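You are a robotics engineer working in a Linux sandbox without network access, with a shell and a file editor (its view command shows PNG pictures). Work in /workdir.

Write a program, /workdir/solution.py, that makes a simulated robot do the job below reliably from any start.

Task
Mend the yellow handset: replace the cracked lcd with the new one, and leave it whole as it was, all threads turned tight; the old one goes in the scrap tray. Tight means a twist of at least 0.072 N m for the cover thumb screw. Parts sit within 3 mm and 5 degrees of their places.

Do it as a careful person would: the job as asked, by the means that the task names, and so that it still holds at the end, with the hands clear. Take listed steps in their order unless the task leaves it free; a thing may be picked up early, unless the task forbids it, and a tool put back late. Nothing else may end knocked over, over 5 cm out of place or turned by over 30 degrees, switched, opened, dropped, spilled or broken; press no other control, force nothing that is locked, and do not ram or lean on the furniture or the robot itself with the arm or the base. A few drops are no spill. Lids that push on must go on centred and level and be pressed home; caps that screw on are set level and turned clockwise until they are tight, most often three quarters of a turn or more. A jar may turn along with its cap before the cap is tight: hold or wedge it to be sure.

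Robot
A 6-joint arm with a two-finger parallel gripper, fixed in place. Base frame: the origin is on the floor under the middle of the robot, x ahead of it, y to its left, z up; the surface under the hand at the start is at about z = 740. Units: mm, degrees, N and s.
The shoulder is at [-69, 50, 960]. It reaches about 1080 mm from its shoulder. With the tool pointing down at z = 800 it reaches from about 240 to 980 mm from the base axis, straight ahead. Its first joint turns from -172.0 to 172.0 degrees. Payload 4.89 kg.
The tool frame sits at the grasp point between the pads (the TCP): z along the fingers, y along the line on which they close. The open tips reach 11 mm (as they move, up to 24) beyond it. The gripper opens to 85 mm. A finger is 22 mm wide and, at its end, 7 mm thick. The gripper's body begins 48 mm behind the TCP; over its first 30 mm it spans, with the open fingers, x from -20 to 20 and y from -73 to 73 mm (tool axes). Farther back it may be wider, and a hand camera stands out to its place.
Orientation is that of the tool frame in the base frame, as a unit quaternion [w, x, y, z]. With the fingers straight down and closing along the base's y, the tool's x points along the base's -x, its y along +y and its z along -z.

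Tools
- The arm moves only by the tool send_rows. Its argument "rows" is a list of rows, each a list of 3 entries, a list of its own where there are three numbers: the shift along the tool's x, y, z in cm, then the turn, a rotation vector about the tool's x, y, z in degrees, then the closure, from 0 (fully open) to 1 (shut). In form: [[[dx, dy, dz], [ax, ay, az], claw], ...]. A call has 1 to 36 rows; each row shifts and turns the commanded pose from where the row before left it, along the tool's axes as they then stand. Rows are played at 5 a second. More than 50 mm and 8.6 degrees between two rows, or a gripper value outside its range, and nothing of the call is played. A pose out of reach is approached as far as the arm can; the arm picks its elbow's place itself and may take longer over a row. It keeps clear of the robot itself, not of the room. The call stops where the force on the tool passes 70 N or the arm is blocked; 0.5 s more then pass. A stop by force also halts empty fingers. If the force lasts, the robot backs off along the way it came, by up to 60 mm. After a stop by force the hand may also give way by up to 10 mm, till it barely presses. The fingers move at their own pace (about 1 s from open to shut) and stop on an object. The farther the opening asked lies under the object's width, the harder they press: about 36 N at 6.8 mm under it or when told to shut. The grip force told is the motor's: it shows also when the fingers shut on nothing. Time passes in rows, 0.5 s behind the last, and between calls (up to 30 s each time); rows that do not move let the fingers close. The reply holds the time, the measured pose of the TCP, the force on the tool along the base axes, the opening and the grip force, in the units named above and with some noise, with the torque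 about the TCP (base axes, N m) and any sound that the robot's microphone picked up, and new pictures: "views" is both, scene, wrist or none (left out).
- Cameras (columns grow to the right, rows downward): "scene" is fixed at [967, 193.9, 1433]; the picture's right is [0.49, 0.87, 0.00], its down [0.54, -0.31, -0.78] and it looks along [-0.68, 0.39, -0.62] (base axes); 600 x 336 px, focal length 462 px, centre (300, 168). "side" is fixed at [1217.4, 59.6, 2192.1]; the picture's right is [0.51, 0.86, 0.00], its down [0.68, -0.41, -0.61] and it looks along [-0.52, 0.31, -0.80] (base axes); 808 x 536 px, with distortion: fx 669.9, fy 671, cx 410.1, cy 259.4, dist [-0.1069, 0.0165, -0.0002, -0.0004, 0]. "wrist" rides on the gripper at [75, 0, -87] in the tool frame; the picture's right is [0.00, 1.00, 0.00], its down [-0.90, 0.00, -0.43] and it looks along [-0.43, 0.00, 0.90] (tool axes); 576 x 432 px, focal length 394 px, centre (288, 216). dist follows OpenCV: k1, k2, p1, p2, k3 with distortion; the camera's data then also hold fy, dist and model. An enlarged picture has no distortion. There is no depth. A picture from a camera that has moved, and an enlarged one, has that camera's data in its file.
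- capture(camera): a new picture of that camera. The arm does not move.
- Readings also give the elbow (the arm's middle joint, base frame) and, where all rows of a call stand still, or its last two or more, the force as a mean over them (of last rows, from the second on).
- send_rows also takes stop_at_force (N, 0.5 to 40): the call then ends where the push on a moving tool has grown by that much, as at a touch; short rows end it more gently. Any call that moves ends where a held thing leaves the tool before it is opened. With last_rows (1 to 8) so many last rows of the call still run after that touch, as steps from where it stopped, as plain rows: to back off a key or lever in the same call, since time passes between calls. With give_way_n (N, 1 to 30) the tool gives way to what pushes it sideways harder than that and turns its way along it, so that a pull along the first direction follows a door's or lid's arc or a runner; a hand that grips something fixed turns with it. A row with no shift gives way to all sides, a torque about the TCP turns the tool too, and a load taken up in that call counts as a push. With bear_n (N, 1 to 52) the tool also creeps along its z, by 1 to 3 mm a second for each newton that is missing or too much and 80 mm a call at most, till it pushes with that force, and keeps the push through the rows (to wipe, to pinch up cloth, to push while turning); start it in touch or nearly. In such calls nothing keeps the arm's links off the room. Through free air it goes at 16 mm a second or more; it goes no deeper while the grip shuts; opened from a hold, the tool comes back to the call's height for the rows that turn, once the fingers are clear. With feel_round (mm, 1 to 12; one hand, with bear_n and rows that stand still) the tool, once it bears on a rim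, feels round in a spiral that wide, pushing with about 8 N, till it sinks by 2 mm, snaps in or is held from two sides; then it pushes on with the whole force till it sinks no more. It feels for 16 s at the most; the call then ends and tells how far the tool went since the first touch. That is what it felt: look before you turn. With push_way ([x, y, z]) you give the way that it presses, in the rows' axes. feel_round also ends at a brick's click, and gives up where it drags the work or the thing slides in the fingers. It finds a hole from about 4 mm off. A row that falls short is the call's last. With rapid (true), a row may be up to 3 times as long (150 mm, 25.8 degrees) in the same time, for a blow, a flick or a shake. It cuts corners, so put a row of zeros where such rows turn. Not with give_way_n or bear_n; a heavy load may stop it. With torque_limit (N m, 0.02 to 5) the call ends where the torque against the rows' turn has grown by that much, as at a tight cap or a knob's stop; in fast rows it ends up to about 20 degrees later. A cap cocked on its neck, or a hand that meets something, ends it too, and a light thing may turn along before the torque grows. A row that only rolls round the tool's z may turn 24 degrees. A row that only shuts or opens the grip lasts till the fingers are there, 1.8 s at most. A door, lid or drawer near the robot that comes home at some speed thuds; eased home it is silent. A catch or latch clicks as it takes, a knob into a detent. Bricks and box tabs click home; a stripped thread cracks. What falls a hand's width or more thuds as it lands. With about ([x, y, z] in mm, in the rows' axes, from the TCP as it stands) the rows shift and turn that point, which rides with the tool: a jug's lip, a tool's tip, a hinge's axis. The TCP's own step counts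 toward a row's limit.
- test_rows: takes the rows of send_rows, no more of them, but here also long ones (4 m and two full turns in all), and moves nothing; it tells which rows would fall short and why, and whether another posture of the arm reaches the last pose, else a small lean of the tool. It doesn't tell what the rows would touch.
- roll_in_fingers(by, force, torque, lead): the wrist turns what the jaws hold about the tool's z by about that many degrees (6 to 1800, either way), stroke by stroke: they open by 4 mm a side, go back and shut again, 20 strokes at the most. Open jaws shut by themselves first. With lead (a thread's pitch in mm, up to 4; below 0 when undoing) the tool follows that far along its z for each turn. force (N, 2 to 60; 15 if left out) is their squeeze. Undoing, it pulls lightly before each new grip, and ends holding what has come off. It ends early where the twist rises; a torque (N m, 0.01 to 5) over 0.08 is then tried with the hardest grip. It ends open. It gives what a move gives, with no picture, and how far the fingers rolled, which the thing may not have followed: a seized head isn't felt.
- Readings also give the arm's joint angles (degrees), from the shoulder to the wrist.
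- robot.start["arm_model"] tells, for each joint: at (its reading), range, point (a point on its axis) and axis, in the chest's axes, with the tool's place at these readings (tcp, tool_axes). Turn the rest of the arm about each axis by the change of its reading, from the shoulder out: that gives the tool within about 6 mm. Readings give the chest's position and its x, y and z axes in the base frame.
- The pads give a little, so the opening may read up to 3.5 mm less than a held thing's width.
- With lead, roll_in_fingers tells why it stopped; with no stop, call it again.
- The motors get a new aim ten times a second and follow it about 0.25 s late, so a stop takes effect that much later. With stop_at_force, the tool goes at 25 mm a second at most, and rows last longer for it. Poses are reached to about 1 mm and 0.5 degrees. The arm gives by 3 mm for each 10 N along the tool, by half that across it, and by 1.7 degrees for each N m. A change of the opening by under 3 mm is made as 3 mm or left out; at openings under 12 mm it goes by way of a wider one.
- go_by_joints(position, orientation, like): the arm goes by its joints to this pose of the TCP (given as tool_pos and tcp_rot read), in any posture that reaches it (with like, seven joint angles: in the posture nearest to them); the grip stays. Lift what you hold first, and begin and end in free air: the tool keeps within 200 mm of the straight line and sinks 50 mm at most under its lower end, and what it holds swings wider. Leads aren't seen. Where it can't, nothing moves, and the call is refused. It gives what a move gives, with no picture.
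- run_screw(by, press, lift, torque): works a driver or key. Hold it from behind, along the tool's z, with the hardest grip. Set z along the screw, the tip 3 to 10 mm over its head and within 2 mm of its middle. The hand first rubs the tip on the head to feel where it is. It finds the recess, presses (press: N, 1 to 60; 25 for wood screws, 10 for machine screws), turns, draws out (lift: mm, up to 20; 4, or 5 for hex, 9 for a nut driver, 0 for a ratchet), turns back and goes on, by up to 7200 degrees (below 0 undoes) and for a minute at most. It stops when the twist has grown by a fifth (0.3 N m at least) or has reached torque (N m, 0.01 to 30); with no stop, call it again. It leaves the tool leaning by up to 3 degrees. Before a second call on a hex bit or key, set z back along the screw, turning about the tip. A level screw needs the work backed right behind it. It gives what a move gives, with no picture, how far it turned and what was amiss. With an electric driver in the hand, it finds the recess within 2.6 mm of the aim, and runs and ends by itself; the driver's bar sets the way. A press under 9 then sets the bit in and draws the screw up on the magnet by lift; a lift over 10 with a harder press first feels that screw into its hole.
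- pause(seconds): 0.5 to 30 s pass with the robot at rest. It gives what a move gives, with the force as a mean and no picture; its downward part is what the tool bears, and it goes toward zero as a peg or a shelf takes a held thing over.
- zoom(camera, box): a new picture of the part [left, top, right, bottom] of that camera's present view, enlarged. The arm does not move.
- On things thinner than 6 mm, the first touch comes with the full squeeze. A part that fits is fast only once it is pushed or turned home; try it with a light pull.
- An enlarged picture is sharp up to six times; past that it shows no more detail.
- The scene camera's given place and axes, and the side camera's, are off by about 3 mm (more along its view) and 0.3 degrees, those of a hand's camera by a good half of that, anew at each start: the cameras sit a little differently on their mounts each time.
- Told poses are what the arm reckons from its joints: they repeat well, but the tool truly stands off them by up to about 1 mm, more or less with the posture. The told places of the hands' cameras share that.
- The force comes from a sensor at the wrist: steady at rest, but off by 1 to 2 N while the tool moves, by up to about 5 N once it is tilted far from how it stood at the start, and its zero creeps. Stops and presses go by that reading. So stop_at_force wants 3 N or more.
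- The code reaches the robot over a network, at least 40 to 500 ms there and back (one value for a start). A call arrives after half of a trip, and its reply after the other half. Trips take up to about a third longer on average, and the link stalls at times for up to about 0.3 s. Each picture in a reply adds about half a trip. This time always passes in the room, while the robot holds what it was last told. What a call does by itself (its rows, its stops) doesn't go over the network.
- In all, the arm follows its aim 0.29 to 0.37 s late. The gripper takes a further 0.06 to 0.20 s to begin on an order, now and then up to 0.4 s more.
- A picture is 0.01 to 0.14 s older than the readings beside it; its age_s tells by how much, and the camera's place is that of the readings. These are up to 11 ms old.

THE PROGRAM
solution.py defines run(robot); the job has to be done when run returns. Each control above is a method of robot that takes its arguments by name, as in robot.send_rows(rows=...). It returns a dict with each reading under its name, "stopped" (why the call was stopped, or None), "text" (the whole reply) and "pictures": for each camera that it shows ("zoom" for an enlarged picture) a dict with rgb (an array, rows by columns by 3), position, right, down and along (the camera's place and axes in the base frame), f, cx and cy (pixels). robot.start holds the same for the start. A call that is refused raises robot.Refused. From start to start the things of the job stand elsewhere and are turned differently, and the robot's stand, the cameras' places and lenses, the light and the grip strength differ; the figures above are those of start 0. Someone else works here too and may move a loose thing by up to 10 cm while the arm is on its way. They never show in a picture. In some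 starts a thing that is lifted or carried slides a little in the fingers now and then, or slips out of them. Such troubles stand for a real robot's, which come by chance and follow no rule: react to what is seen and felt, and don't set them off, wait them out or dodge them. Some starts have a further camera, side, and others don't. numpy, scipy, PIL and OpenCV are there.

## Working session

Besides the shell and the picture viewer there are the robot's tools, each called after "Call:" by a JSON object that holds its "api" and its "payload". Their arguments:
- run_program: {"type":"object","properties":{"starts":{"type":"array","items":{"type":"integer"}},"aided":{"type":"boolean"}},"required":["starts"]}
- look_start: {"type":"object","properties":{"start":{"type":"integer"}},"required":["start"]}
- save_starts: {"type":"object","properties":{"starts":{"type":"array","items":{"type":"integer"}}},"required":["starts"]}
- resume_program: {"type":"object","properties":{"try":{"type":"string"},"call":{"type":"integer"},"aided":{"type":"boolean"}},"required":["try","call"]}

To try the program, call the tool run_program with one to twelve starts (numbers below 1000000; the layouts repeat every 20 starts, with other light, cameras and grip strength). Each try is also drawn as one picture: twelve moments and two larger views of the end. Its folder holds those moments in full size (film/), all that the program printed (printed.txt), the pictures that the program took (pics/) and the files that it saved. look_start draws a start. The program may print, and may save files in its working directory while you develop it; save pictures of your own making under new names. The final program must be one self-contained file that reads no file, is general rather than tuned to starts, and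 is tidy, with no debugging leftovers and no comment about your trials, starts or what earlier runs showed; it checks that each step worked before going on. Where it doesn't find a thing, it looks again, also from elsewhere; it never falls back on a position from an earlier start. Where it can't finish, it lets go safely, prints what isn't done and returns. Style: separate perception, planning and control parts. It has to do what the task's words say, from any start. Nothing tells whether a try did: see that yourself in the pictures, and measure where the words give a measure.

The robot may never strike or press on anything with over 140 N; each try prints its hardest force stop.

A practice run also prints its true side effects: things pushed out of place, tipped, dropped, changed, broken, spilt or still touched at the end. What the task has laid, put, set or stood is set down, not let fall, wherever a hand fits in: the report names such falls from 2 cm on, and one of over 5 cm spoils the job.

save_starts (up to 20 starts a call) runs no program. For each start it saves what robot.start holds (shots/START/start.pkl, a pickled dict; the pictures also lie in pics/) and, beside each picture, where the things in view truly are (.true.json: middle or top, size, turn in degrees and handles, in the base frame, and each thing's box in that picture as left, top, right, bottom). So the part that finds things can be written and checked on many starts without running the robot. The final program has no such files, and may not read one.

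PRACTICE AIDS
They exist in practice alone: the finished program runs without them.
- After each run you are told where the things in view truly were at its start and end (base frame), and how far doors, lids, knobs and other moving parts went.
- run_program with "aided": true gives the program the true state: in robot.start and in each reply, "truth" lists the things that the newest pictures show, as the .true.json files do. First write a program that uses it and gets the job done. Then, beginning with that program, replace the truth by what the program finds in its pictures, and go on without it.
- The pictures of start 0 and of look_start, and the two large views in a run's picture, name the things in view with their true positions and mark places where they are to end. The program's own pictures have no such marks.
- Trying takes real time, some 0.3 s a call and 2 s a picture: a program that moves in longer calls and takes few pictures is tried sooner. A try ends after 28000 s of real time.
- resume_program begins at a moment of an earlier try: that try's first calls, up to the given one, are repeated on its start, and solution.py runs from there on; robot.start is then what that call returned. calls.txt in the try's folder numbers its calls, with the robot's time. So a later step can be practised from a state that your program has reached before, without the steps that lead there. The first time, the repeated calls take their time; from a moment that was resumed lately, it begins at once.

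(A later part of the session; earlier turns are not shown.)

View /workdir/pics/m1.png

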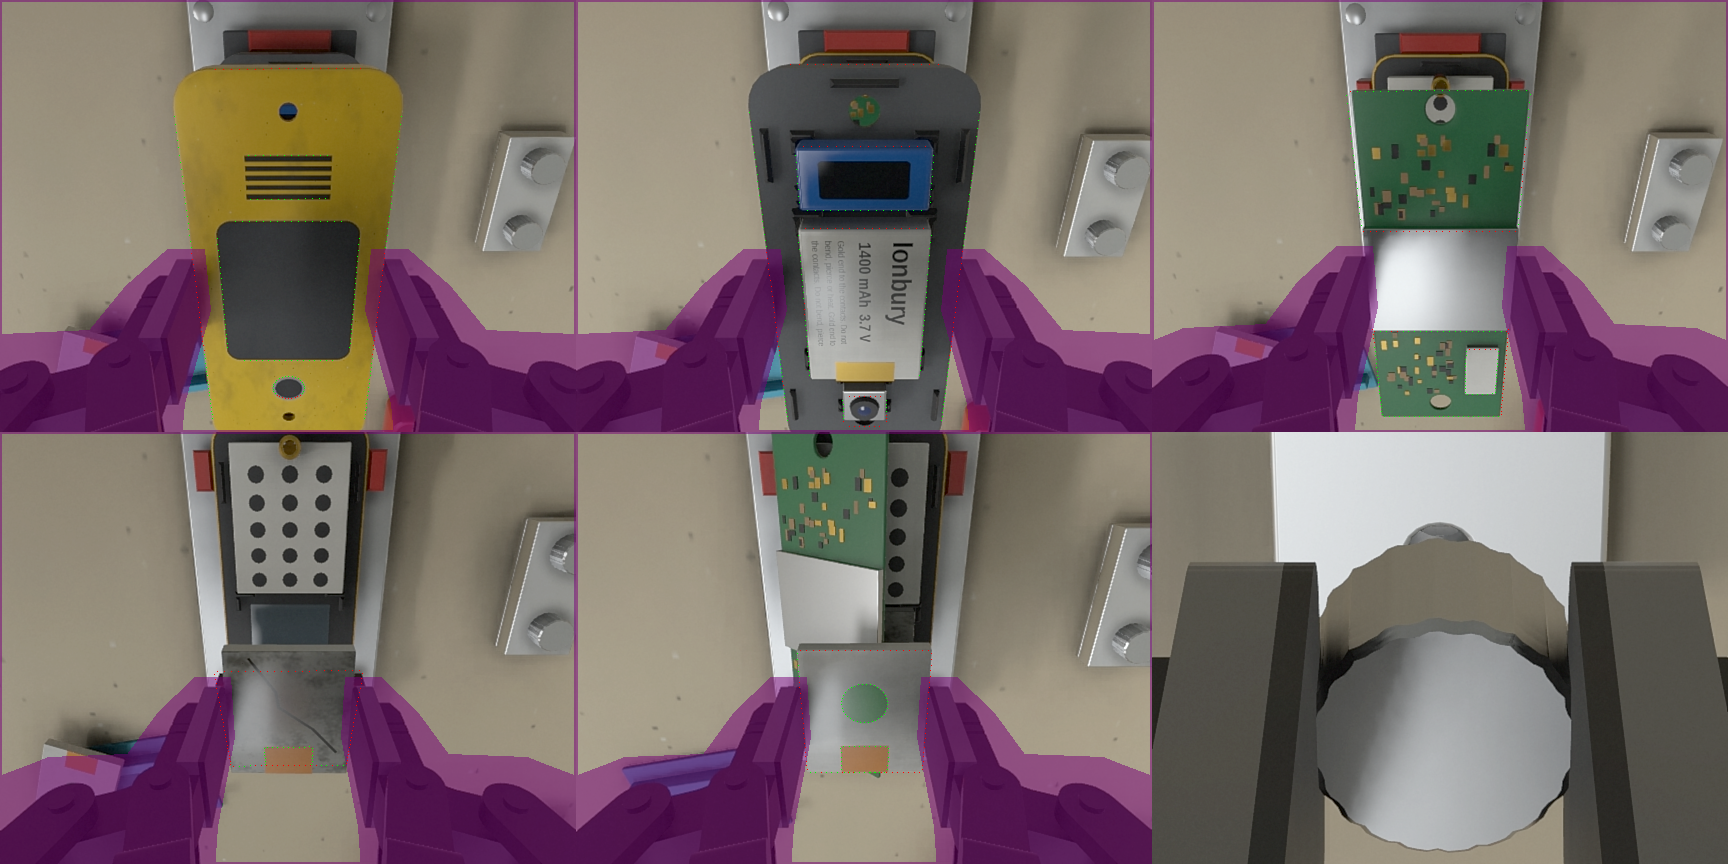

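```bash
cd /workdir; ls dev dev/src runs | head -80; wc -l dev/src/*; cat dev/build.sh; cat dev/src/a_geometry.py dev/src/b_parts.py
```

```text
dev:
a.png
base.py
build.sh
col.py
debug.py
e1.py
hs.png
leaf.png
m_scene0.png
m_scene1.png
m_wrist0.png
m_wrist1.png
mont.py
ortho.py
pt.py
src
t1.py
t2.py
t3.py
t4.py

dev/src:
a_geometry.py
b_parts.py
c_perception.py
d_planning.py
e_control.py
f_job.py

runs:
002_start0
003_start0
004_start0
005_start0
006_start0
007_start0
008_start0
009_start0
010_start0
011_start0
012_start0
013_start0
014_start0
015_start13
015_start17
015_start2
015_start3
015_start5
015_start6
016_start0
016_start2
016_start4
   89 dev/src/a_geometry.py
  193 dev/src/b_parts.py
  262 dev/src/c_perception.py
  243 dev/src/d_planning.py
  139 dev/src/e_control.py
  495 dev/src/f_job.py
 1421 total
#!/bin/sh
# build.sh [extra files]: solution.py = src + extras
cd /workdir && cat dev/src/[a-z]_*.py "$@" > solution.py && python -m py_compile solution.py && wc -l solution.py
"""Replace the cracked LCD of the yellow handset.

The two thumb screws go into their stand; back cover, chassis and main board are laid on free
spots of the table; the old LCD goes into the scrap tray and the new one into its pocket; then
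all is put back in reverse order and the screws are tightened.

Units are mm, degrees, N and N m. A pose is a 4 x 4 matrix in the base frame. A thing's frame
has its origin in the middle of its underside, with x along its length.
"""
import itertools
from collections import namedtuple
from dataclasses import dataclass
from functools import cached_property

import cv2
import numpy as np
from scipy.spatial.transform import Rotation


class Setback(Exception):
    """A step went wrong in a way that another attempt may put right."""


class Failure(Exception):
    """The job cannot go on."""


# ======================================================================================
# Geometry
# ======================================================================================

def shift(x=0.0, y=0.0, z=0.0):
    pose = np.eye(4)
    pose[:3, 3] = x, y, z
    return pose


def spin(x=0.0, y=0.0, z=0.0):
    pose = np.eye(4)
    pose[:3, :3] = Rotation.from_rotvec([x, y, z], degrees=True).as_matrix()
    return pose


def nudge(step):
    """The pose for three shifts followed by a rotation vector."""
    return shift(*step[:3]) @ spin(*step[3:])


def level(point, yaw):
    return shift(*point) @ spin(z=yaw)


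DOWN = spin(y=180)
inv = np.linalg.inv


def apply(pose, points):
    return np.asarray(points, float) @ pose[:3, :3].T + pose[:3, 3]


def place_of(pose):
    return pose[:3, 3].copy()


def turn_of(pose):
    return Rotation.from_matrix(pose[:3, :3]).as_rotvec(degrees=True)


def yaw_of(pose):
    """The heading of a thing, or of a tool that points down, told by its y axis."""
    return float(np.degrees(np.arctan2(-pose[0, 1], pose[1, 1])))


def tilt_of(pose):
    return float(np.degrees(np.arccos(min(1.0, abs(pose[2, 2])))))


def wrap(angle):
    return (angle + 180.0) % 360.0 - 180.0


def raised(pose, height):
    return shift(z=height) @ pose


def lattice(xs, ys, zs):
    return np.stack(np.meshgrid(xs, ys, zs, indexing="ij"), -1).reshape(-1, 3).astype(float)


# ======================================================================================
# The things on the bench: sizes, colours and markings
# ======================================================================================

# Colour classes, as bits.
TABLE, GREY, DARK, YELLOW, ORANGE, RED, GREEN, CYAN, BLUE, OTHER = (1 << i for i in range(10))
ANY = (1 << 10) - 1

# Mixes of red, green and blue that make one side of an edge brighter than the other.
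LIGHTER, DARKER = (0.33, 0.34, 0.33), (-0.33, -0.34, -0.33)
YELLOWER, GREENER, REDDER, BLUER = (0.4, 0.4, -0.8), (-1, 1, 0), (1, -1, 0), (-1, 0, 1)
GREYER = (-2, 0, 2)

# One row per sample: where it lies, the way out across it, the mix that is brighter inside,
# and the height of the wall below it (0 for a marking).
Edges = namedtuple("Edges", "points normals mixes walls")


def edge(points, normals, z, mix, wall):
    count = len(points)
    return Edges(np.c_[points, np.full(count, z)], np.c_[normals, np.zeros(count)],
                 np.tile(np.array(mix, float), (count, 1)), np.full(count, float(wall)))


def circle(x, radius, z, mix, wall=0):
    angles = np.linspace(0, 2 * np.pi, int(4 * radius) + 8, endpoint=False)
    normals = np.c_[np.cos(angles), np.sin(angles)]
    return edge([x, 0] + radius * normals, normals, z, mix, wall)


def rectangle(x0, x1, y0, y1, z, mix, wall=0, corner=1.0, sides="nesw"):
    """The straight sides of a rectangle (n is +y, e is +x), short of its corners."""
    points, normals = [], []
    for side in sides:
        low, high = (x0, x1) if side in "ns" else (y0, y1)
        for t in np.linspace(low + corner, high - corner, int((high - low - 2 * corner) / 2) + 2):
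            points.append({"n": (t, y1), "s": (t, y0), "e": (x1, t), "w": (x0, t)}[side])
            normals.append({"n": (0, 1), "s": (0, -1), "e": (1, 0), "w": (-1, 0)}[side])
    return edge(np.array(points), np.array(normals), z, mix, wall)


def joined(*edges):
    return Edges(*(np.concatenate(column) for column in zip(*edges)))


def both_sides(x0, x1, y0, y1):
    return [(x0, x1, y0, y1), (x0, x1, -y1, -y0)]


def surround(length, width, gap=4, band=6):
    x, y = length / 2 + gap, width / 2 + gap
    return both_sides(-x, x, y, y + band) + [(x, x + band, -y, y), (-x - band, -x, -y, y)]


@dataclass(frozen=True, eq=False)
class Thing:
    name: str
    size: tuple              # length, width, height
    face: float              # height at which its colours are seen
    patches: list            # (colour classes, rectangles x0 x1 y0 y1) to find it by
    edges: Edges             # to measure it by
    boxes: list = None       # x0 x1 y0 y1 z0 z1, where it is no plain block
    seat: tuple = None       # its place in the handset's frame
    bite: float = 0.7        # height of the fingertips over its underside in the usual grip

    @cached_property
    def corners(self):
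        length, width, height = self.size
        return lattice([-length / 2, length / 2], [-width / 2, width / 2], [0, height])

    @cached_property
    def solids(self):
        return self.boxes or [tuple(np.c_[self.corners.min(0), self.corners.max(0)].ravel())]


COVER = Thing(
    "back cover", (132, 56, 11), 11,
    [(YELLOW, both_sides(28, 58, 10, 24)), (YELLOW, both_sides(-58, -28, 13, 24)),
     (YELLOW, both_sides(-26, 26, 22, 27)), (DARK | GREY, [(-22, 22, -16, 16)]),
     (ANY & ~YELLOW, surround(132, 56, gap=14))],
    joined(rectangle(-26.1, 26.1, -20.2, 20.2, 11, DARKER, corner=5.5),
           rectangle(-66, 66, -28, 28, 11, YELLOWER, wall=11, corner=11),
           circle(39.2, 5.5, 11, BLUER),
           rectangle(-44.9, -32.8, -11.2, 11.2, 11, DARKER, sides="ew")),
    seat=(0, 0, 32), bite=2.5)

CHASSIS = Thing(
    "chassis", (132, 56, 20), 18,
    [(BLUE | CYAN, both_sides(-48, -34, 11, 15)), (GREY | TABLE, [(-25, 15, -14, 14)]),
     (DARK, both_sides(-56, 56, 20, 26)), (DARK, both_sides(28, 60, 10, 20))],
    joined(rectangle(-66, 66, -28, 28, 11, DARKER, wall=11, corner=11),
           rectangle(-27.5, 25.5, -17, 17, 19.3, LIGHTER, wall=5, corner=2, sides="nsw"),
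           rectangle(-49, -33, -16, 16, 20, BLUER, wall=5, corner=2),
           rectangle(32, 46, -7, 7, 20, LIGHTER, wall=5, corner=2)),
    seat=(0, 0, 21), bite=3.0)

BOARD = Thing(
    "main board", (122, 46, 4), 3,
    [(GREEN, [(-58, -24, -20, 20)]), (GREEN, [(18, 58, -20, 6)]),
     (ANY & ~GREEN, [(-19, 13, -20, 20)]), (GREY | TABLE, [(26, 44, 10, 18)])],
    joined(rectangle(-61, -22, -23, 23, 2, GREENER, wall=2, sides="nsw"),
           rectangle(16, 61, -23, 23, 2, GREENER, wall=2, sides="nse"),
           rectangle(-22, 16, -23, 23, 4, REDDER, wall=2, sides="ew"),
           rectangle(24, 46, 8.7, 19.7, 4, LIGHTER, wall=2)),
    seat=(0, 0, 26), bite=-1.0)

LCD_TAB = rectangle(12.1, 23.5, -8, 8, 5, REDDER, sides="nsw")

NEW_LCD = Thing(
    "new LCD", (47, 40, 5), 5,
    [(GREEN, [(-8.7, -0.7, -4, 4)]), (ORANGE, [(14, 21, -5, 5)]),
     (GREY | TABLE, both_sides(-20, 20, 11, 17))],
    joined(circle(-4.7, 7.3, 5, GREENER), LCD_TAB,
           rectangle(12.1, 23.5, -8, 8, 5, REDDER, sides="e"),
           rectangle(-23.5, 23.5, -20, 20, 5, LIGHTER, wall=5)),
    seat=(22, 0, 21))

OLD_LCD = Thing(
    "old LCD", (47, 40, 5), 5,
    [(ORANGE, [(14, 21, -5, 5)]), (GREY | TABLE, both_sides(-20, 20, 11, 17)),
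     (GREY | TABLE, both_sides(13, 21, 11, 17)), (ANY & ~GREEN, [(-8.7, -0.7, -4, 4)]),
     (GREY | TABLE | DARK, [(-21, -12, -17, 17)])],
    joined(LCD_TAB, rectangle(-23.5, 23.5, -20, 20, 5, LIGHTER, wall=5)),
    seat=(22, 0, 21))

STAND_HOLES = (-17.0, 17.0)

STAND = Thing(
    "screw stand", (60, 30, 12), 12,
    [(GREY, [(-27, 0, -12, 12)]), (GREY, [(0, 27, -12, 12)]),
     (ANY & ~GREY, both_sides(-30, 30, 19, 25)),
     (ANY & ~GREY, [(34, 40, -15, 15), (-40, -34, -15, 15)])],
    rectangle(-30, 30, -15, 15, 12, GREYER, wall=0.5, corner=2))

TRAY_FLOOR = 4.0

TRAY = Thing(
    "scrap tray", (110, 100, 24), 18,
    [(RED, both_sides(-48, 48, 30, 44)), (RED, [(34, 50, -40, 40), (-50, -34, -40, 40)]),
     *((ANY & ~RED, [band]) for band in surround(110, 100, gap=10))],
    rectangle(-55, 55, -50, 50, 24, REDDER, wall=10, corner=10),
    boxes=[(-55, 55, -50, 50, 0, TRAY_FLOOR), (-55, 55, 45, 50, 0, 24), (-55, 55, -50, -45, 0, 24),
           (50, 55, -50, 50, 0, 24), (-55, -50, -50, 50, 0, 24)])


def parts_rest(name, length, width, rail):
    x, y = length / 2, width / 2
    return Thing(
        name, (length, width, 12), 5,
        [(CYAN | BLUE, [(3 - x, x - 3, 3 - y, y - 3)]),
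         *((ANY & ~(CYAN | BLUE), [band]) for band in surround(length, width))],
        rectangle(-x, x, -y, y, 3, BLUER, wall=1, corner=2),
        boxes=[(-x, x, -y, y, 0, 3), (4 - x, x - 4, rail - 3, rail + 3, 0, 12),
               (4 - x, x - 4, -rail - 3, 3 - rail, 0, 12)])


SHORT_REST = parts_rest("short parts rest", 80, 58, 17)
LONG_REST = parts_rest("long parts rest", 290, 64, 20)

# The handset's frame lies on the table under its middle, with x toward its camera end.
JIG_BOXES = [(-88, 88, -42, 42, 0, 6), (-72, 72, -28, 28, 0, 21),
             (-54, -38, -35, 35, 0, 24), (38, 54, -35, 35, 0, 24), (-73, 73, -16, 16, 0, 21)]
POSTS = (-56.0, 53.0)
POST_TOP = 41.0
COVER_TOP = 43.0

SCREW_HEAD_WIDTH = 15.0
SCREW_HEAD_HEIGHT = 9.0
SCREW_SHANK = 7.0
SCREW_PITCH = 0.7
SCREW_TRAVEL = 4.0


# ======================================================================================
# The hand's shape, in the tool's frame
# ======================================================================================

FULL_GAP = 85.0


def tip_reach(gap):
    """How far the fingertips reach past the TCP; the fingers swing on links as they close."""
    return np.sqrt(57.5 ** 2 - (37 - (FULL_GAP - gap) / 2) ** 2) - 32.9


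def finger_sections(gap):
    """Cross sections of one finger from its tip upward: z, half width, inner y, outer y."""
    tip, inner = tip_reach(gap), gap / 2
    return np.array([(tip, 11, inner, inner + 7), (tip - 20, 11, inner, inner + 13),
                     (tip - 37, 11, inner, inner + 15), (tip - 45, 17, inner, inner + 28),
                     (-48, 20, inner - 6, 73)])
```

```bash
cd /workdir; cat dev/src/c_perception.py
```

```text
# ======================================================================================
# Perception
# ======================================================================================

Fit = namedtuple("Fit", "pose support seen")

# How far a fit may stray from its first guess: three shifts, three turns in the thing's frame.
LYING_FLAT = (20, 20, 0.3, 0.2, 0.2, 20)
ANY_POSE = (20, 20, 20, 30, 30, 20)


def chroma(rgb):
    logs = np.log(rgb + 8.0)
    return logs[..., [0, 2]] - logs[..., [1]]


def table_tint(rgb):
    """The table's colour, as ratios to green, in a picture that shows much of it."""
    soft = cv2.blur(rgb, (5, 5))[::3, ::3].reshape(-1, 3).astype(np.float32)
    tints = chroma(soft[soft[:, 1] > 50])
    tint = np.array([0.08, -0.21])
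    for radius in (0.12, 0.1, 0.07, 0.05, 0.04):
        near = np.linalg.norm(tints - tint, axis=1) < radius
        if near.any():
            tint = np.median(tints[near], axis=0)
    return tint


def camera_pose(picture):
    pose = shift(*picture["position"])
    axes = np.array([picture["right"], picture["down"], picture["along"]], float).T
    pose[:3, :3] = Rotation.from_matrix(axes).as_matrix()
    return pose


class View:
    """A picture, balanced so that the table is grey, with the camera that took it."""

    def __init__(self, picture, pose, tint):
        self.pose, self.tint = pose, tint
        self.focal = np.array([picture["f"], picture.get("fy") or picture["f"]])
        self.centre = np.array([picture["cx"], picture["cy"]]) - 0.5
        dist = picture.get("dist")
        self.radial = (0, 0, 0) if dist is None else (dist[0], dist[1], dist[4])
        gains = np.exp(-np.array([tint[0], 0, tint[1]]))
        balanced = (picture["rgb"] + 8.0) * gains - 8.0
        self.rgb = cv2.GaussianBlur(balanced.clip(0).astype(np.float32), (0, 0), 0.8)
        self.clear = np.zeros(self.rgb.shape[:2], np.uint8)
        self.clear[2:-2, 2:-2] = 1

    def project(self, points, camera=None):
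        camera = self.pose if camera is None else camera
        local = (points - camera[:3, 3]) @ camera[:3, :3]
        flat = local[..., :2] / np.maximum(local[..., 2:], 1.0)
        r2 = np.minimum((flat ** 2).sum(-1, keepdims=True), 1.5)
        k1, k2, k3 = self.radial
        pixels = flat * (1 + r2 * (k1 + r2 * (k2 + r2 * k3))) * self.focal + self.centre
        return pixels.clip(-3000, 3000)

    def hide_fingers(self, tool, gap):
        sections = finger_sections(gap)
        for side in (1, -1):
            rings = [lattice([-half - 1, half + 1], [side * (inner - 1.5), side * (outer + 3)], [z + 1])
                     for z, half, inner, outer in sections]
            for lower, upper in zip(rings, rings[1:]):
                pixels = self.project(apply(tool, np.r_[lower, upper]))
                cv2.fillConvexPoly(self.clear, cv2.convexHull(pixels.round().astype(np.int32)), 0)

    def sample(self, image, points, how=cv2.INTER_NEAREST):
        """The image at a two-dimensional array of points in the base frame; 0 outside."""
        return cv2.remap(image, self.project(points).astype(np.float32), None, how)

    @cached_property
    def colours(self):
        """The colour class of each pixel; 0 where the picture is hidden."""
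        a, b = np.moveaxis(chroma(self.rgb), -1, 0)
        light = self.rgb[..., 1]
        tan = (np.hypot(a, b) < 0.085) & (self.clear > 0) & (light > 35)
        table = np.median(light[tan]) if tan.mean() > 0.02 else np.median(light)
        rules = [(self.clear == 0, 0),
                 ((a > 0.55) | ((a > 0.3) & (b > 0.05)), RED),
                 ((b < -0.3) & (a > -0.15) & (a < 0.27) & (a < -0.4 * b), YELLOW),
                 ((a > 0.1) & (b < 0.05), ORANGE),
                 ((a < -0.18) & (b < 0.07), GREEN),
                 ((b > 0.38) & (a + b > -0.1), BLUE),
                 (a < -0.28, CYAN),
                 (tan & (light > 0.4 * table), TABLE),
                 (light < 0.55 * table, DARK),
                 ((b - a > 0.1) & (b < 0.38), GREY)]
        return np.select(*zip(*rules), OTHER).astype(np.uint16)


def search(view, thing, centre, radius, most=3, least=0.6):
    """Level poses within radius of centre (at its height) where the thing's colours match."""
    step = 2.0
    inner = int(radius / step)
    outer = inner + int((np.hypot(*thing.size[:2]) / 2 + 32) / step)
    ticks = np.arange(-outer, outer + 1) * step
    grid = lattice(ticks, ticks, [thing.face]).reshape(len(ticks), len(ticks), 3)
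    from_above = view.sample(view.colours, grid + centre)
    window = np.arange(-inner, inner + 1) * step
    within = np.hypot(window[:, None], window) <= radius
    found = []
    for yaw in range(0, 360, 6):
        frame = level(centre, yaw)
        turning = cv2.getRotationMatrix2D((outer, outer), -yaw, 1.0)
        colours = cv2.warpAffine(from_above, turning, from_above.shape, flags=cv2.INTER_NEAREST)
        score = 0.0
        for classes, rectangles in thing.patches:
            sums = cv2.integral((colours & classes > 0).astype(np.uint8))
            hits = area = 0
            for bounds in rectangles:
                x0, x1, y0, y1 = np.round(np.array(bounds) / step).astype(int) + (0, 1, 0, 1)
                at = [[sums[outer - inner + x:outer + inner + x + 1, outer - inner + y:outer + inner + y + 1]
                       for y in (y0, y1)] for x in (x0, x1)]
                hits = hits + at[1][1] - at[1][0] - at[0][1] + at[0][0]
                area += (x1 - x0) * (y1 - y0)
            score = score + np.log(hits.astype(np.float32) / area + 0.01)
        score = np.exp(score / len(thing.patches)) * within
        for _ in range(most):
            i, j = np.unravel_index(score.argmax(), score.shape)
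            found.append((score[i, j], frame @ shift(window[i], window[j])))
            score[max(0, i - 15):i + 15, max(0, j - 15):j + 15] = 0
    best, apart = [], 0.7 * thing.size[0]
    for score, pose in sorted(found, key=lambda entry: -entry[0]):
        if score >= least and all(np.linalg.norm(place_of(pose) - place_of(p)) > apart for p in best):
            best.append(pose)
    return best[:most]


def match_edges(view, edges, pose, reach):
    """Seek the edges within reach of where the pose puts them.

    Returns the model points that were found, their pixels, the directions across them (scaled
    to give mm), and the number of points that the view could have shown.
    """
    points = apply(pose, edges.points)
    normals = edges.normals @ pose[:3, :3].T
    rays = view.pose[:3, 3] - points
    height = rays @ pose[:3, 2]
    wall_seen = edges.walls * (rays * normals).sum(1) / np.maximum(height, 1.0)
    offsets = np.linspace(-reach - 1, reach + 1, 61)
    lines = points[:, None] + offsets[:, None] * normals[:, None]
    usable = (view.sample(view.clear, lines).min(1) > 0) & (height > 0) & (wall_seen < 0.35)

    profiles = (view.sample(view.rgb, lines, cv2.INTER_LINEAR) * edges.mixes[:, None]).sum(-1)
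    pixels = view.project(points)
    along = view.project(points + np.cross(pose[:3, 2], normals)) - pixels
    across = np.c_[along[:, 1], -along[:, 0]] / (np.linalg.norm(along, axis=1, keepdims=True) + 1e-9)
    scale = ((view.project(points + normals) - pixels) * across).sum(1)
    usable &= np.abs(scale) > 0.2
    if not usable.any():
        return points[:0], pixels[:0], pixels[:0], 0

    spacing = offsets[1] - offsets[0]
    span = int(np.clip(round(1.0 / np.median(np.abs(scale[usable])) / spacing), 1, 12))
    drops = profiles[:, :-2 * span] - profiles[:, 2 * span:]
    drops = cv2.blur(drops, (span | 1, 1))
    middle = offsets[span:-span]
    peaks = np.zeros(drops.shape, bool)
    peaks[:, 1:-1] = (drops[:, 1:-1] >= drops[:, :-2]) & (drops[:, 1:-1] > drops[:, 2:])
    merit = np.sqrt(drops.clip(0)) * peaks * np.exp(-0.5 * (middle / reach) ** 2)
    rows, best = np.arange(len(points)), merit.argmax(1).clip(1, len(middle) - 2)
    before, peak, after = (drops[rows, best + i] for i in (-1, 0, 1))
    offset = middle[best] + 0.5 * spacing * (before - after) / np.minimum(before - 2 * peak + after, -1e-6)
    found = usable & (merit.max(1) > 0) & (peak > 4.0)
    targets = view.project(points[found] + offset[found, None] * normals[found])
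    return edges.points[found], targets, across[found] / scale[found, None], int(usable.sum())


def least_misses(misses, state, sigma, noise):
    """Robust Gauss-Newton steps on misses(state), with a prior of width sigma about zero."""
    for _ in range(4):
        miss = misses(state)
        slopes = np.array([misses(state + 0.01 * unit) - miss for unit in np.eye(len(state))]).T / 0.01
        weights = (noise * (1 + (miss / noise) ** 2)) ** -2
        normal = slopes.T @ (slopes * weights[:, None]) + np.diag(sigma ** -2)
        state = state - np.linalg.solve(normal, slopes.T @ (weights * miss) + state / sigma ** 2)
    return state


def edge_misses(views, matches, pose, correction=np.eye(4)):
    return np.concatenate([
        ((view.project(apply(pose, points), view.pose @ correction) - targets) * across).sum(1)
        for view, (points, targets, across, _) in zip(views, matches)])


def fit(thing, guess, views, slack, reaches=(5, 4, 3, 2, 1.2, 0.8)):
    """Fit a thing's edges to the views. The support is the share of the edges in sight that
    were found where they belong; seen is the share of all its edges that were in sight."""
    state = np.zeros(6)
    for reach in reaches:
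        matches = [match_edges(view, thing.edges, guess @ nudge(state), reach) for view in views]
        state = least_misses(lambda step: edge_misses(views, matches, guess @ nudge(step)),
                             state, np.array(slack, float), 0.4 * reach)
    pose = guess @ nudge(state)
    in_sight = sum(match[3] for match in matches)
    pixel = np.concatenate([np.linalg.norm(match[2], axis=1) for match in matches])
    agreeing = (np.abs(edge_misses(views, matches, pose)) < np.maximum(0.5, 0.8 * pixel)).sum()
    return Fit(pose, agreeing / max(in_sight, 1), in_sight / len(views) / len(thing.edges.points))


def calibrate(thing, guess, poses, views):
    """From a level thing's poses as each view saw it, find its true pose and the correction
    of the hand camera's told place that makes the views agree. The guess gives its height."""
    matches = [match_edges(view, thing.edges, pose, 0.8) for view, pose in zip(views, poses)]
    sigma = np.array([20, 20, 0.05, 0.03, 0.03, 20, 2, 2, 3, 0.2, 0.2, 0.2])
    state = np.zeros(12)
    for noise in (10, 3, 1, 0.3):
        state = least_misses(
            lambda step: edge_misses(views, matches, guess @ nudge(step[:6]), nudge(step[6:])),
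            state, sigma, noise)
    return guess @ nudge(state[:6]), nudge(state[6:])


def merit(found):
    return found.support * min(1.0, found.seen / 0.35)


def best_fit(thing, guesses, views, slack):
    """The best of the fits from several guesses, or None if none of them is convincing."""
    if thing is COVER:
        guesses = [guess @ spin(z=turn) for guess in guesses for turn in (0, 180)]
    found = max((fit(thing, guess, views, slack) for guess in guesses), key=merit, default=None)
    return found if found is not None and merit(found) > 0.6 else None


def offset(thing, pose, other):
    """How far the thing's corners lie apart in two poses, at most: sideways and in height."""
    apart = apply(pose, thing.corners) - apply(other, thing.corners)
    return np.hypot(apart[:, 0], apart[:, 1]).max(), np.abs(apart[:, 2]).max()


class Cameras:
    """Takes pictures and turns them into views."""

    def __init__(self, robot, arm):
        self.robot, self.arm = robot, arm
        pictures = robot.start["pictures"]
        self.fixed = [name for name in pictures if name != "wrist"]
        self.tints = {}
        self.mount = inv(arm.tool) @ camera_pose(pictures["wrist"])
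        self.correction = np.eye(4)

    def view(self, camera="wrist"):
        picture = self.robot.capture(camera=camera)["pictures"][camera]
        told = camera_pose(picture)
        tint = self.tints[camera] if camera in self.tints else table_tint(picture["rgb"])
        if camera != "wrist":
            return View(picture, told, tint)
        view = View(picture, told @ self.correction, tint)
        view.hide_fingers(told @ inv(self.mount), self.arm.gap)
        return view

    def keep_tint(self, view):
        """Balance all later hand pictures like this one, which shows plenty of table."""
        self.tints["wrist"] = view.tint

    def tool_of(self, view):
        return view.pose @ inv(self.mount @ self.correction)
```

```bash
cd /workdir; cat dev/src/d_planning.py dev/src/e_control.py
```

```text
# ======================================================================================
# Planning
# ======================================================================================

HEADROOM = 8.0      # between what is carried and what it passes over
HOVER = 30.0        # from where the hand makes its last approach

Grip = namedtuple("Grip", "tool width opening")     # the tool's pose in the thing's frame


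class Kinematics:
    """Tells which poses the arm reaches in its present posture, and with which joint angles."""

    def __init__(self, start, tool):
        model = start["arm_model"]
        chest = np.array(start["chest axes"], float)
        self.points = np.array(model["point"]) @ chest + start["chest position"]
        self.axes = np.array(model["axis"]) @ chest
        self.home, self.tool = np.array(model["at"], float), tool
        margins = np.array([3, 3, -1, 8, 3, 3, 5])
        self.low, self.high = np.array(model["range"], float).T + [margins, -margins]

    def bearing(self, tool):
        x, y, _ = place_of(tool) - self.points[0]
        return np.degrees(np.arctan2(y, x))

    def forward(self, joints):
        """The tool's pose, and the points and axes of the joints."""
        motion, points, axes = np.eye(4), [], []
        for point, axis, angle in zip(self.points, self.axes, joints - self.home):
            points.append(apply(motion, point))
            axes.append(motion[:3, :3] @ axis)
            motion = motion @ shift(*point) @ spin(*(axis * angle)) @ shift(*-point)
        return motion @ self.tool, np.array(points), np.array(axes)

    def solve(self, tool):
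        lever = 300.0
        joints = self.home.copy()
        swing = wrap(self.bearing(tool) - self.bearing(self.tool))
        joints[[0, 6]] += swing, swing - yaw_of(tool) + yaw_of(self.tool)
        for _ in range(20):
            pose, points, axes = self.forward(joints)
            error = np.r_[place_of(tool) - place_of(pose), lever * np.radians(turn_of(tool @ inv(pose)))]
            if np.linalg.norm(error) < 0.5:
                joints[6] = wrap(joints[6])
                return joints if np.all((joints > self.low) & (joints < self.high)) else None
            slopes = np.c_[np.cross(axes, place_of(pose) - points), lever * axes].T
            step = np.degrees(slopes.T @ np.linalg.solve(slopes @ slopes.T + 25 * np.eye(6), error))
            joints += step / max(1.0, np.abs(step).max() / 20)
        return None

    def reaches(self, *tools):
        return all(self.solve(tool) is not None for tool in tools)

    def with_roll(self, point, roll):
        """The tool straight down at a point, with its last joint at the given angle."""
        for yaw in (0, 180):
            joints = self.solve(level(point, yaw) @ DOWN)
            if joints is not None:
                return level(point, yaw + joints[6] - roll) @ DOWN
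        raise Failure("a place that has to be worked at is out of reach")


def hand_points(*gaps):
    """Points that fill the fingers at these gaps and cover the underside of the hand."""
    points = [lattice([-20, 0, 20], np.linspace(-73, 73, 15), [-48])]
    for gap in gaps:
        sections = finger_sections(gap)
        for height in (0, 3, 6, 10, 15, 20, 26, 32, 38, 45, 52):
            z = sections[0, 0] - height
            half, inner, outer = (np.interp(-z, -sections[:, 0], column) for column in sections.T[1:])
            ys = np.linspace(inner, outer, 3)
            points.append(lattice(np.linspace(-half, half, 7), np.r_[ys, -ys], [z]))
    return np.concatenate(points)


def usual_grip(thing, turn, along=0.0):
    width = thing.size[1]
    tool = shift(along, 0, thing.bite + tip_reach(width)) @ spin(z=turn) @ DOWN
    return Grip(tool, width, width + 11)


def grip_choices(thing, to_seat):
    """Ways to take a flat thing by two opposite sides, each with a cost. Those to_seat leave
    the fingers room in the handset."""
    length, width, height = thing.size
    turns = (0, 180) if to_seat or length > 70 else (0, 90, 180, 270)
    alongs = (0, -4, 4) if to_seat else (0, -4, 4, -8, 8, -13, 13, -18, 18)
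    pitches = (0,) if to_seat else (0, -10, 10, -20, 20, -30, 30)
    bites = {thing.bite} | {b for b in (-4, -2, 0.7, 1.5, 2.5) if b > thing.bite or not to_seat}
    pad = lattice(np.arange(-10.5, 11), [0], np.arange(0.25, 16, 0.5))
    for turn, along, pitch, bite in itertools.product(turns, alongs, pitches, bites):
        across, side = (width, length) if turn % 180 == 0 else (length, width)
        tips = shift(along, 0, bite) @ spin(y=pitch)
        x, _, z = apply(tips, pad).T
        contact = 0.5 * np.sum((np.abs(x) < side / 2) & (z > 0) & (z < min(height, 11)))
        if contact < 40:
            continue
        cost = 0.3 * abs(along) + 0.2 * abs(pitch) + 0.3 * abs(bite - thing.bite) \
            + 0.15 * max(0, 90 - contact) + (2 if turn % 180 else 0)
        tool = spin(z=turn) @ tips @ shift(z=tip_reach(across)) @ DOWN
        yield cost, Grip(tool, across, across + 11)
        yield cost + 3, Grip(tool, across, across + 6)


class Bench:
    """What is known of the workplace, and the plans that follow from it."""

    CELL = 4.0
    XS, YS = np.arange(-400, 401, CELL), np.arange(-320, 121, CELL)

    def __init__(self, kinematics, handset):
        self.kinematics, self.handset = kinematics, handset
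        self.poses = {thing: self.seat(thing) for thing in (COVER, CHASSIS, BOARD, OLD_LCD)}
        self.screws = {post: self.handset @ shift(post, 0, COVER_TOP) for post in POSTS}
        self.cells = apply(handset, lattice(self.XS, self.YS, [0])).reshape(len(self.XS), -1, 3)
        self.bare = np.zeros(self.cells.shape[:2], bool)

    @property
    def table(self):
        return self.handset[2, 3]

    def seat(self, thing):
        return self.handset @ shift(*thing.seat)

    def in_seat(self, thing, pose, sideways=1.6, height=1.6):
        apart = offset(thing, pose, self.seat(thing))
        return apart[0] < sideways and apart[1] < height

    def within_workplace(self, pose):
        """The things of this job lie neither on the leaflet nor in the next workplace."""
        x, y, _ = place_of(inv(self.handset) @ pose)
        return abs(x) < 440 and -330 < y < 250

    def note_bare_table(self, view):
        self.bare |= view.sample(view.colours, self.cells) == TABLE

    def note_obstacle(self, pose, radius):
        self.bare &= np.linalg.norm(self.cells[..., :2] - pose[:2, 3], axis=-1) > radius

    def solids(self, without=None):
        """All known obstacles, as frames with a box in each."""
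        found = [(self.handset, box) for box in JIG_BOXES]
        found += [(self.handset, (x - 3.5, x + 3.5, -3.5, 3.5, 0, POST_TOP)) for x in POSTS]
        found += [(pose, (-7.5, 7.5, -7.5, 7.5, 0, SCREW_HEAD_HEIGHT)) for pose in self.screws.values()]
        return found + [(pose, box) for thing, pose in self.poses.items() if thing is not without
                        for box in thing.solids]

    def room(self, points, without=None):
        """How much room the points have to the sides; negative if they run into something."""
        if points[:, 2].min() < self.table + 0.3:
            return -1.0
        least = np.inf
        for frame, box in self.solids(without):
            local = apply(inv(frame), points)
            low, high = np.array(box[::2]), np.array(box[1::2])
            outside = np.maximum(low - local, local - high)[local[:, 2] < high[2] + 0.5]
            least = min(least, outside[:, :2].max(1).min(initial=np.inf))
        return least

    def ceiling(self, start, end, radius, without=None):
        """The height of the tallest thing near the straight way between two poses."""
        way = np.linspace(place_of(start), place_of(end), 25)
        top = self.table + 15
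        for frame, box in self.solids(without):
            local = apply(inv(frame), way)[:, :2]
            if np.maximum(box[0:4:2] - local, local - box[1:4:2]).max(1).min() < radius:
                top = max(top, apply(frame, lattice(box[:2], box[2:4], box[4:]))[:, 2].max())
        return top

    def plan_grip(self, thing, pose, yaw, to_seat=False):
        """The best grip on a thing for a hand that now has this yaw, or None."""
        def effort(grip):
            tool = pose @ grip.tool
            return 0.1 * tilt_of(tool) + 0.005 * abs(wrap(yaw_of(tool) - yaw))

        def feasible(grip):
            tool = pose @ grip.tool
            needed = [tool, tool @ shift(z=-HOVER)] + [self.seat(thing) @ grip.tool] * to_seat
            return tilt_of(tool) < 38 and self.kinematics.reaches(*needed)

        if self.in_seat(thing, pose, 3.0, 3.5):
            choices = [(0, usual_grip(thing, turn)) for turn in (0, 180)]
        else:
            choices, hands = [], {}
            for cost, grip in grip_choices(thing, to_seat):
                gaps = grip.width, grip.opening
                if gaps not in hands:
                    hands[gaps] = hand_points(*gaps)
                room = self.room(apply(pose @ grip.tool, hands[gaps]), without=thing)
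                if room > 1.0:
                    choices.append((cost + 2 * max(0.0, 4 - room), grip))
        choices.sort(key=lambda choice: choice[0] + effort(choice[1]))
        return next((grip for _, grip in choices if feasible(grip)), None)

    def plan_spot(self, thing, held, near):
        """A free, level place near a pose for a thing that is held so in the tool's frame."""
        taken = cv2.morphologyEx((~self.bare).astype(np.uint8), cv2.MORPH_OPEN, np.ones((3, 3)))
        for frame, (x0, x1, y0, y1, _, _) in self.solids(without=thing):
            x, y, _ = np.moveaxis(apply(inv(frame), self.cells), -1, 0)
            taken |= (x > x0 - 12) & (x < x1 + 12) & (y > y0 - 12) & (y < y1 + 12)
        margins = (12, 26) if thing.size[0] > 70 else (26, 26)
        extent = [int((size + 2 * margin) / self.CELL) | 1 for size, margin in zip(thing.size, margins)]
        free = cv2.dilate(taken, np.ones(extent, np.uint8), borderValue=1) == 0
        points = self.cells[free]
        distances = np.linalg.norm(points - place_of(near), axis=1)
        yaws = sorted((yaw_of(self.handset) + turn for turn in (0, 180)),
                      key=lambda yaw: abs(wrap(yaw - yaw_of(near))))
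        for index, yaw in itertools.product(np.argsort(distances)[::4], yaws):
            spot = level(points[index], yaw)
            if self.kinematics.reaches(spot @ inv(held), raised(spot @ inv(held), 130)):
                return spot
        raise Failure(f"there is no free spot for the {thing.name}")

    def plan_scrap_place(self, held, yaw):
        """Where in the tray the held LCD goes; it leans only if the tray is hard to reach."""
        tray, hand = self.poses[TRAY], hand_points(40, 52)
        shifts = sorted(itertools.product((0, -10, 10, -20, 20), repeat=2), key=lambda s: np.hypot(*s))
        turns = sorted((0, 90, 180, 270), key=lambda turn: abs(wrap(yaw_of(tray) + turn - yaw)))
        outward = spin(z=self.kinematics.bearing(tray))
        for lean, (x, y), turn in itertools.product((0, 6, 12, 18), shifts, turns):
            place = shift(*apply(tray, (x, y, TRAY_FLOOR))) @ outward @ spin(y=-lean) \
                @ inv(outward) @ spin(z=yaw_of(tray) + turn)
            points = np.r_[apply(place, OLD_LCD.corners), apply(place @ inv(held), hand)]
            lift = self.table + TRAY_FLOOR - points[:, 2].min()
            tool = raised(place, lift) @ inv(held)
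            if self.room(points + (0, 0, lift + 1), without=OLD_LCD) > 4 \
                    and self.kinematics.reaches(tool, raised(tool, 60)):
                return raised(place, lift)
        raise Failure("there is no place in the scrap tray that the hand can reach")


def plan_look(kinematics, point, height, yaw, sideways=0.0):
    """A tool pose from which the hand camera has the point in the middle of its picture,
    with a yaw as near to the given one as the arm allows."""
    for above, turn in itertools.product((height, 0.8 * height), (0, 30, -30, 60, -60, 90, -90, 135, -135, 180)):
        ahead = 75 - 0.45 * (above + 87)
        tool = level(point, yaw + turn) @ shift(ahead, sideways, above) @ DOWN
        if kinematics.reaches(tool):
            return tool
    return None


# ======================================================================================
# Control
# ======================================================================================

# Paces, in mm a row.
BRISK, STEADY, SLOW, CREEP = 45.0, 20.0, 4.0, 1.0


class Dropped(Setback):
    """What the fingers held has left them."""


class Arm:
    """Moves the arm by rows. These are relative, so it keeps track of the pose it has asked for."""

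    def __init__(self, robot):
        self.robot = robot
        self.note(robot.start)
        self.kinematics = Kinematics(robot.start, self.tool)
        self.aim = self.tool.copy()
        self.claw = 1 - min(self.gap, FULL_GAP) / FULL_GAP
        self.holding = None     # the width of what is in the fingers

    def note(self, reply):
        w, x, y, z = reply["tcp_rot"]
        self.tool = shift(*reply["tool_pos"])
        self.tool[:3, :3] = Rotation.from_quat([x, y, z, w]).as_matrix()
        self.gap, self.joints = reply["finger_gap"], np.array(reply["joint angles"])
        self.force, self.torque = np.array(reply["wrist_force"]), np.array(reply["torque"])
        return reply["stopped"] if "stopped" in reply else None

    def follow(self, poses, **options):
        """Play a row to each pose in turn; returns why the arm stopped, if it did."""
        for first in range(0, len(poses), 36):
            way = [self.aim] + poses[first:first + 36]
            steps = [inv(a) @ b for a, b in zip(way, way[1:])]
            rows = [[(place_of(step) / 10).tolist(), turn_of(step).tolist(), self.claw] for step in steps]
            stopped = self.note(self.robot.send_rows(rows=rows, **options))
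            self.aim = way[-1]
            if stopped:
                self.aim = self.tool.copy()
            if self.holding and self.gap < self.holding - 4:
                self.holding = None
                raise Dropped("it slipped out of the fingers")
            if stopped:
                return stopped
        return None

    def way_to(self, target, pace, start=None):
        """Poses along the straight way, turning the way round that the last joint allows."""
        start = self.aim if start is None else start
        turn = wrap(yaw_of(target) - yaw_of(start))
        if abs(turn) > 3:
            here, there = self.kinematics.solve(start), self.kinematics.solve(target)
            if there is None:
                raise Setback("a pose is out of reach")
            change = there - (self.joints if here is None else here)
            turn += 360 * round((change[0] - change[6] - turn) / 360)
        lean = turn_of(inv(start) @ spin(z=-turn) @ target)
        move = place_of(target) - place_of(start)
        count = int(max(np.linalg.norm(move) / pace, (abs(turn) + np.linalg.norm(lean)) / 8.4)) + 1
        bearing = shift(*-place_of(start)) @ start
        return [shift(*(place_of(start) + share * move)) @ spin(z=share * turn) @ bearing @ spin(*(share * lean))
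                for share in np.arange(1, count + 1) / count]

    def go(self, *targets, pace=BRISK):
        """Go through free air to each target in turn, and make sure of arriving."""
        for _ in range(3):
            way = [self.aim]
            for target in targets:
                way += self.way_to(target, pace, way[-1])
            stopped = self.follow(way[1:])
            if stopped:
                raise Setback(f"the arm was stopped on its way ({stopped})")
            miss = inv(self.tool) @ self.aim
            if np.linalg.norm(place_of(miss)) < 2.0 and np.linalg.norm(turn_of(miss)) < 0.8:
                return
            self.aim, targets = self.tool.copy(), targets[-1:]
        raise Setback("the arm does not get to where it is sent")

    def settle(self, target):
        """Go to a pose close by, and take out what the joints' friction leaves of the way."""
        self.go(target, pace=SLOW * 2)
        for _ in range(3):
            miss = place_of(target) - place_of(self.tool)
            twist = wrap(yaw_of(target) - yaw_of(self.tool))
            if np.hypot(*miss[:2]) < 0.35 and abs(twist) < 0.3:
                return
            self.follow([shift(*(place_of(self.aim) + 0.8 * miss)) @ spin(z=0.8 * twist)
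                         @ shift(*-place_of(self.aim)) @ self.aim])

    def feel(self, move, force, creep=6.0):
        """Shift by a vector, the last part of it at a creep. True if something was touched."""
        length = np.linalg.norm(move)
        start, unit = self.aim, np.array(move) / length
        middle = shift(*(unit * max(0.0, length - creep))) @ start
        way = self.way_to(middle, SLOW) + self.way_to(shift(*move) @ start, CREEP, middle)
        if not self.follow(way, stop_at_force=force):
            return False
        on_line = shift(*(unit * ((place_of(self.tool) - place_of(start)) @ unit))) @ start
        if np.linalg.norm(place_of(on_line) - place_of(self.tool)) < 2.5:
            self.aim = on_line
        return True

    def lower_to(self, height, force, creep=6.0):
        return self.feel((0, 0, min(height - self.aim[2, 3], -0.5)), force, creep)

    def rise(self, height, pace=STEADY):
        self.go(raised(self.aim, height), pace=pace)

    def jaws(self, gap):
        self.holding = None
        self.claw = float(np.clip(1 - gap / FULL_GAP, 0, 1))
        self.follow([self.aim])

    def grasp(self, width, squeeze):
        """Shut the fingers to squeeze mm under a thing's width. True if they found it."""
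        self.jaws(width - squeeze)
        if width - 2.5 < self.gap < width + 2.5:
            self.holding = width
        return self.holding is not None

    def roll(self, angle, per_row=23.0, **options):
        """Turn about the tool's axis, clockwise seen from above. Returns the angle turned."""
        before, start = self.joints[6], self.aim
        count = int(abs(angle) / per_row) + 1
        if self.follow([start @ spin(z=angle * (i + 1) / count) for i in range(count)], **options):
            self.aim = start @ spin(z=wrap(yaw_of(start) - yaw_of(self.tool)))
        return self.joints[6] - before

    def resting_twist(self):
        """The mean torque about the vertical while the arm stands still."""
        readings = []
        for _ in range(3):
            self.note(self.robot.pause(seconds=0.5))
            readings.append(self.torque[2])
        return float(np.mean(readings))
```

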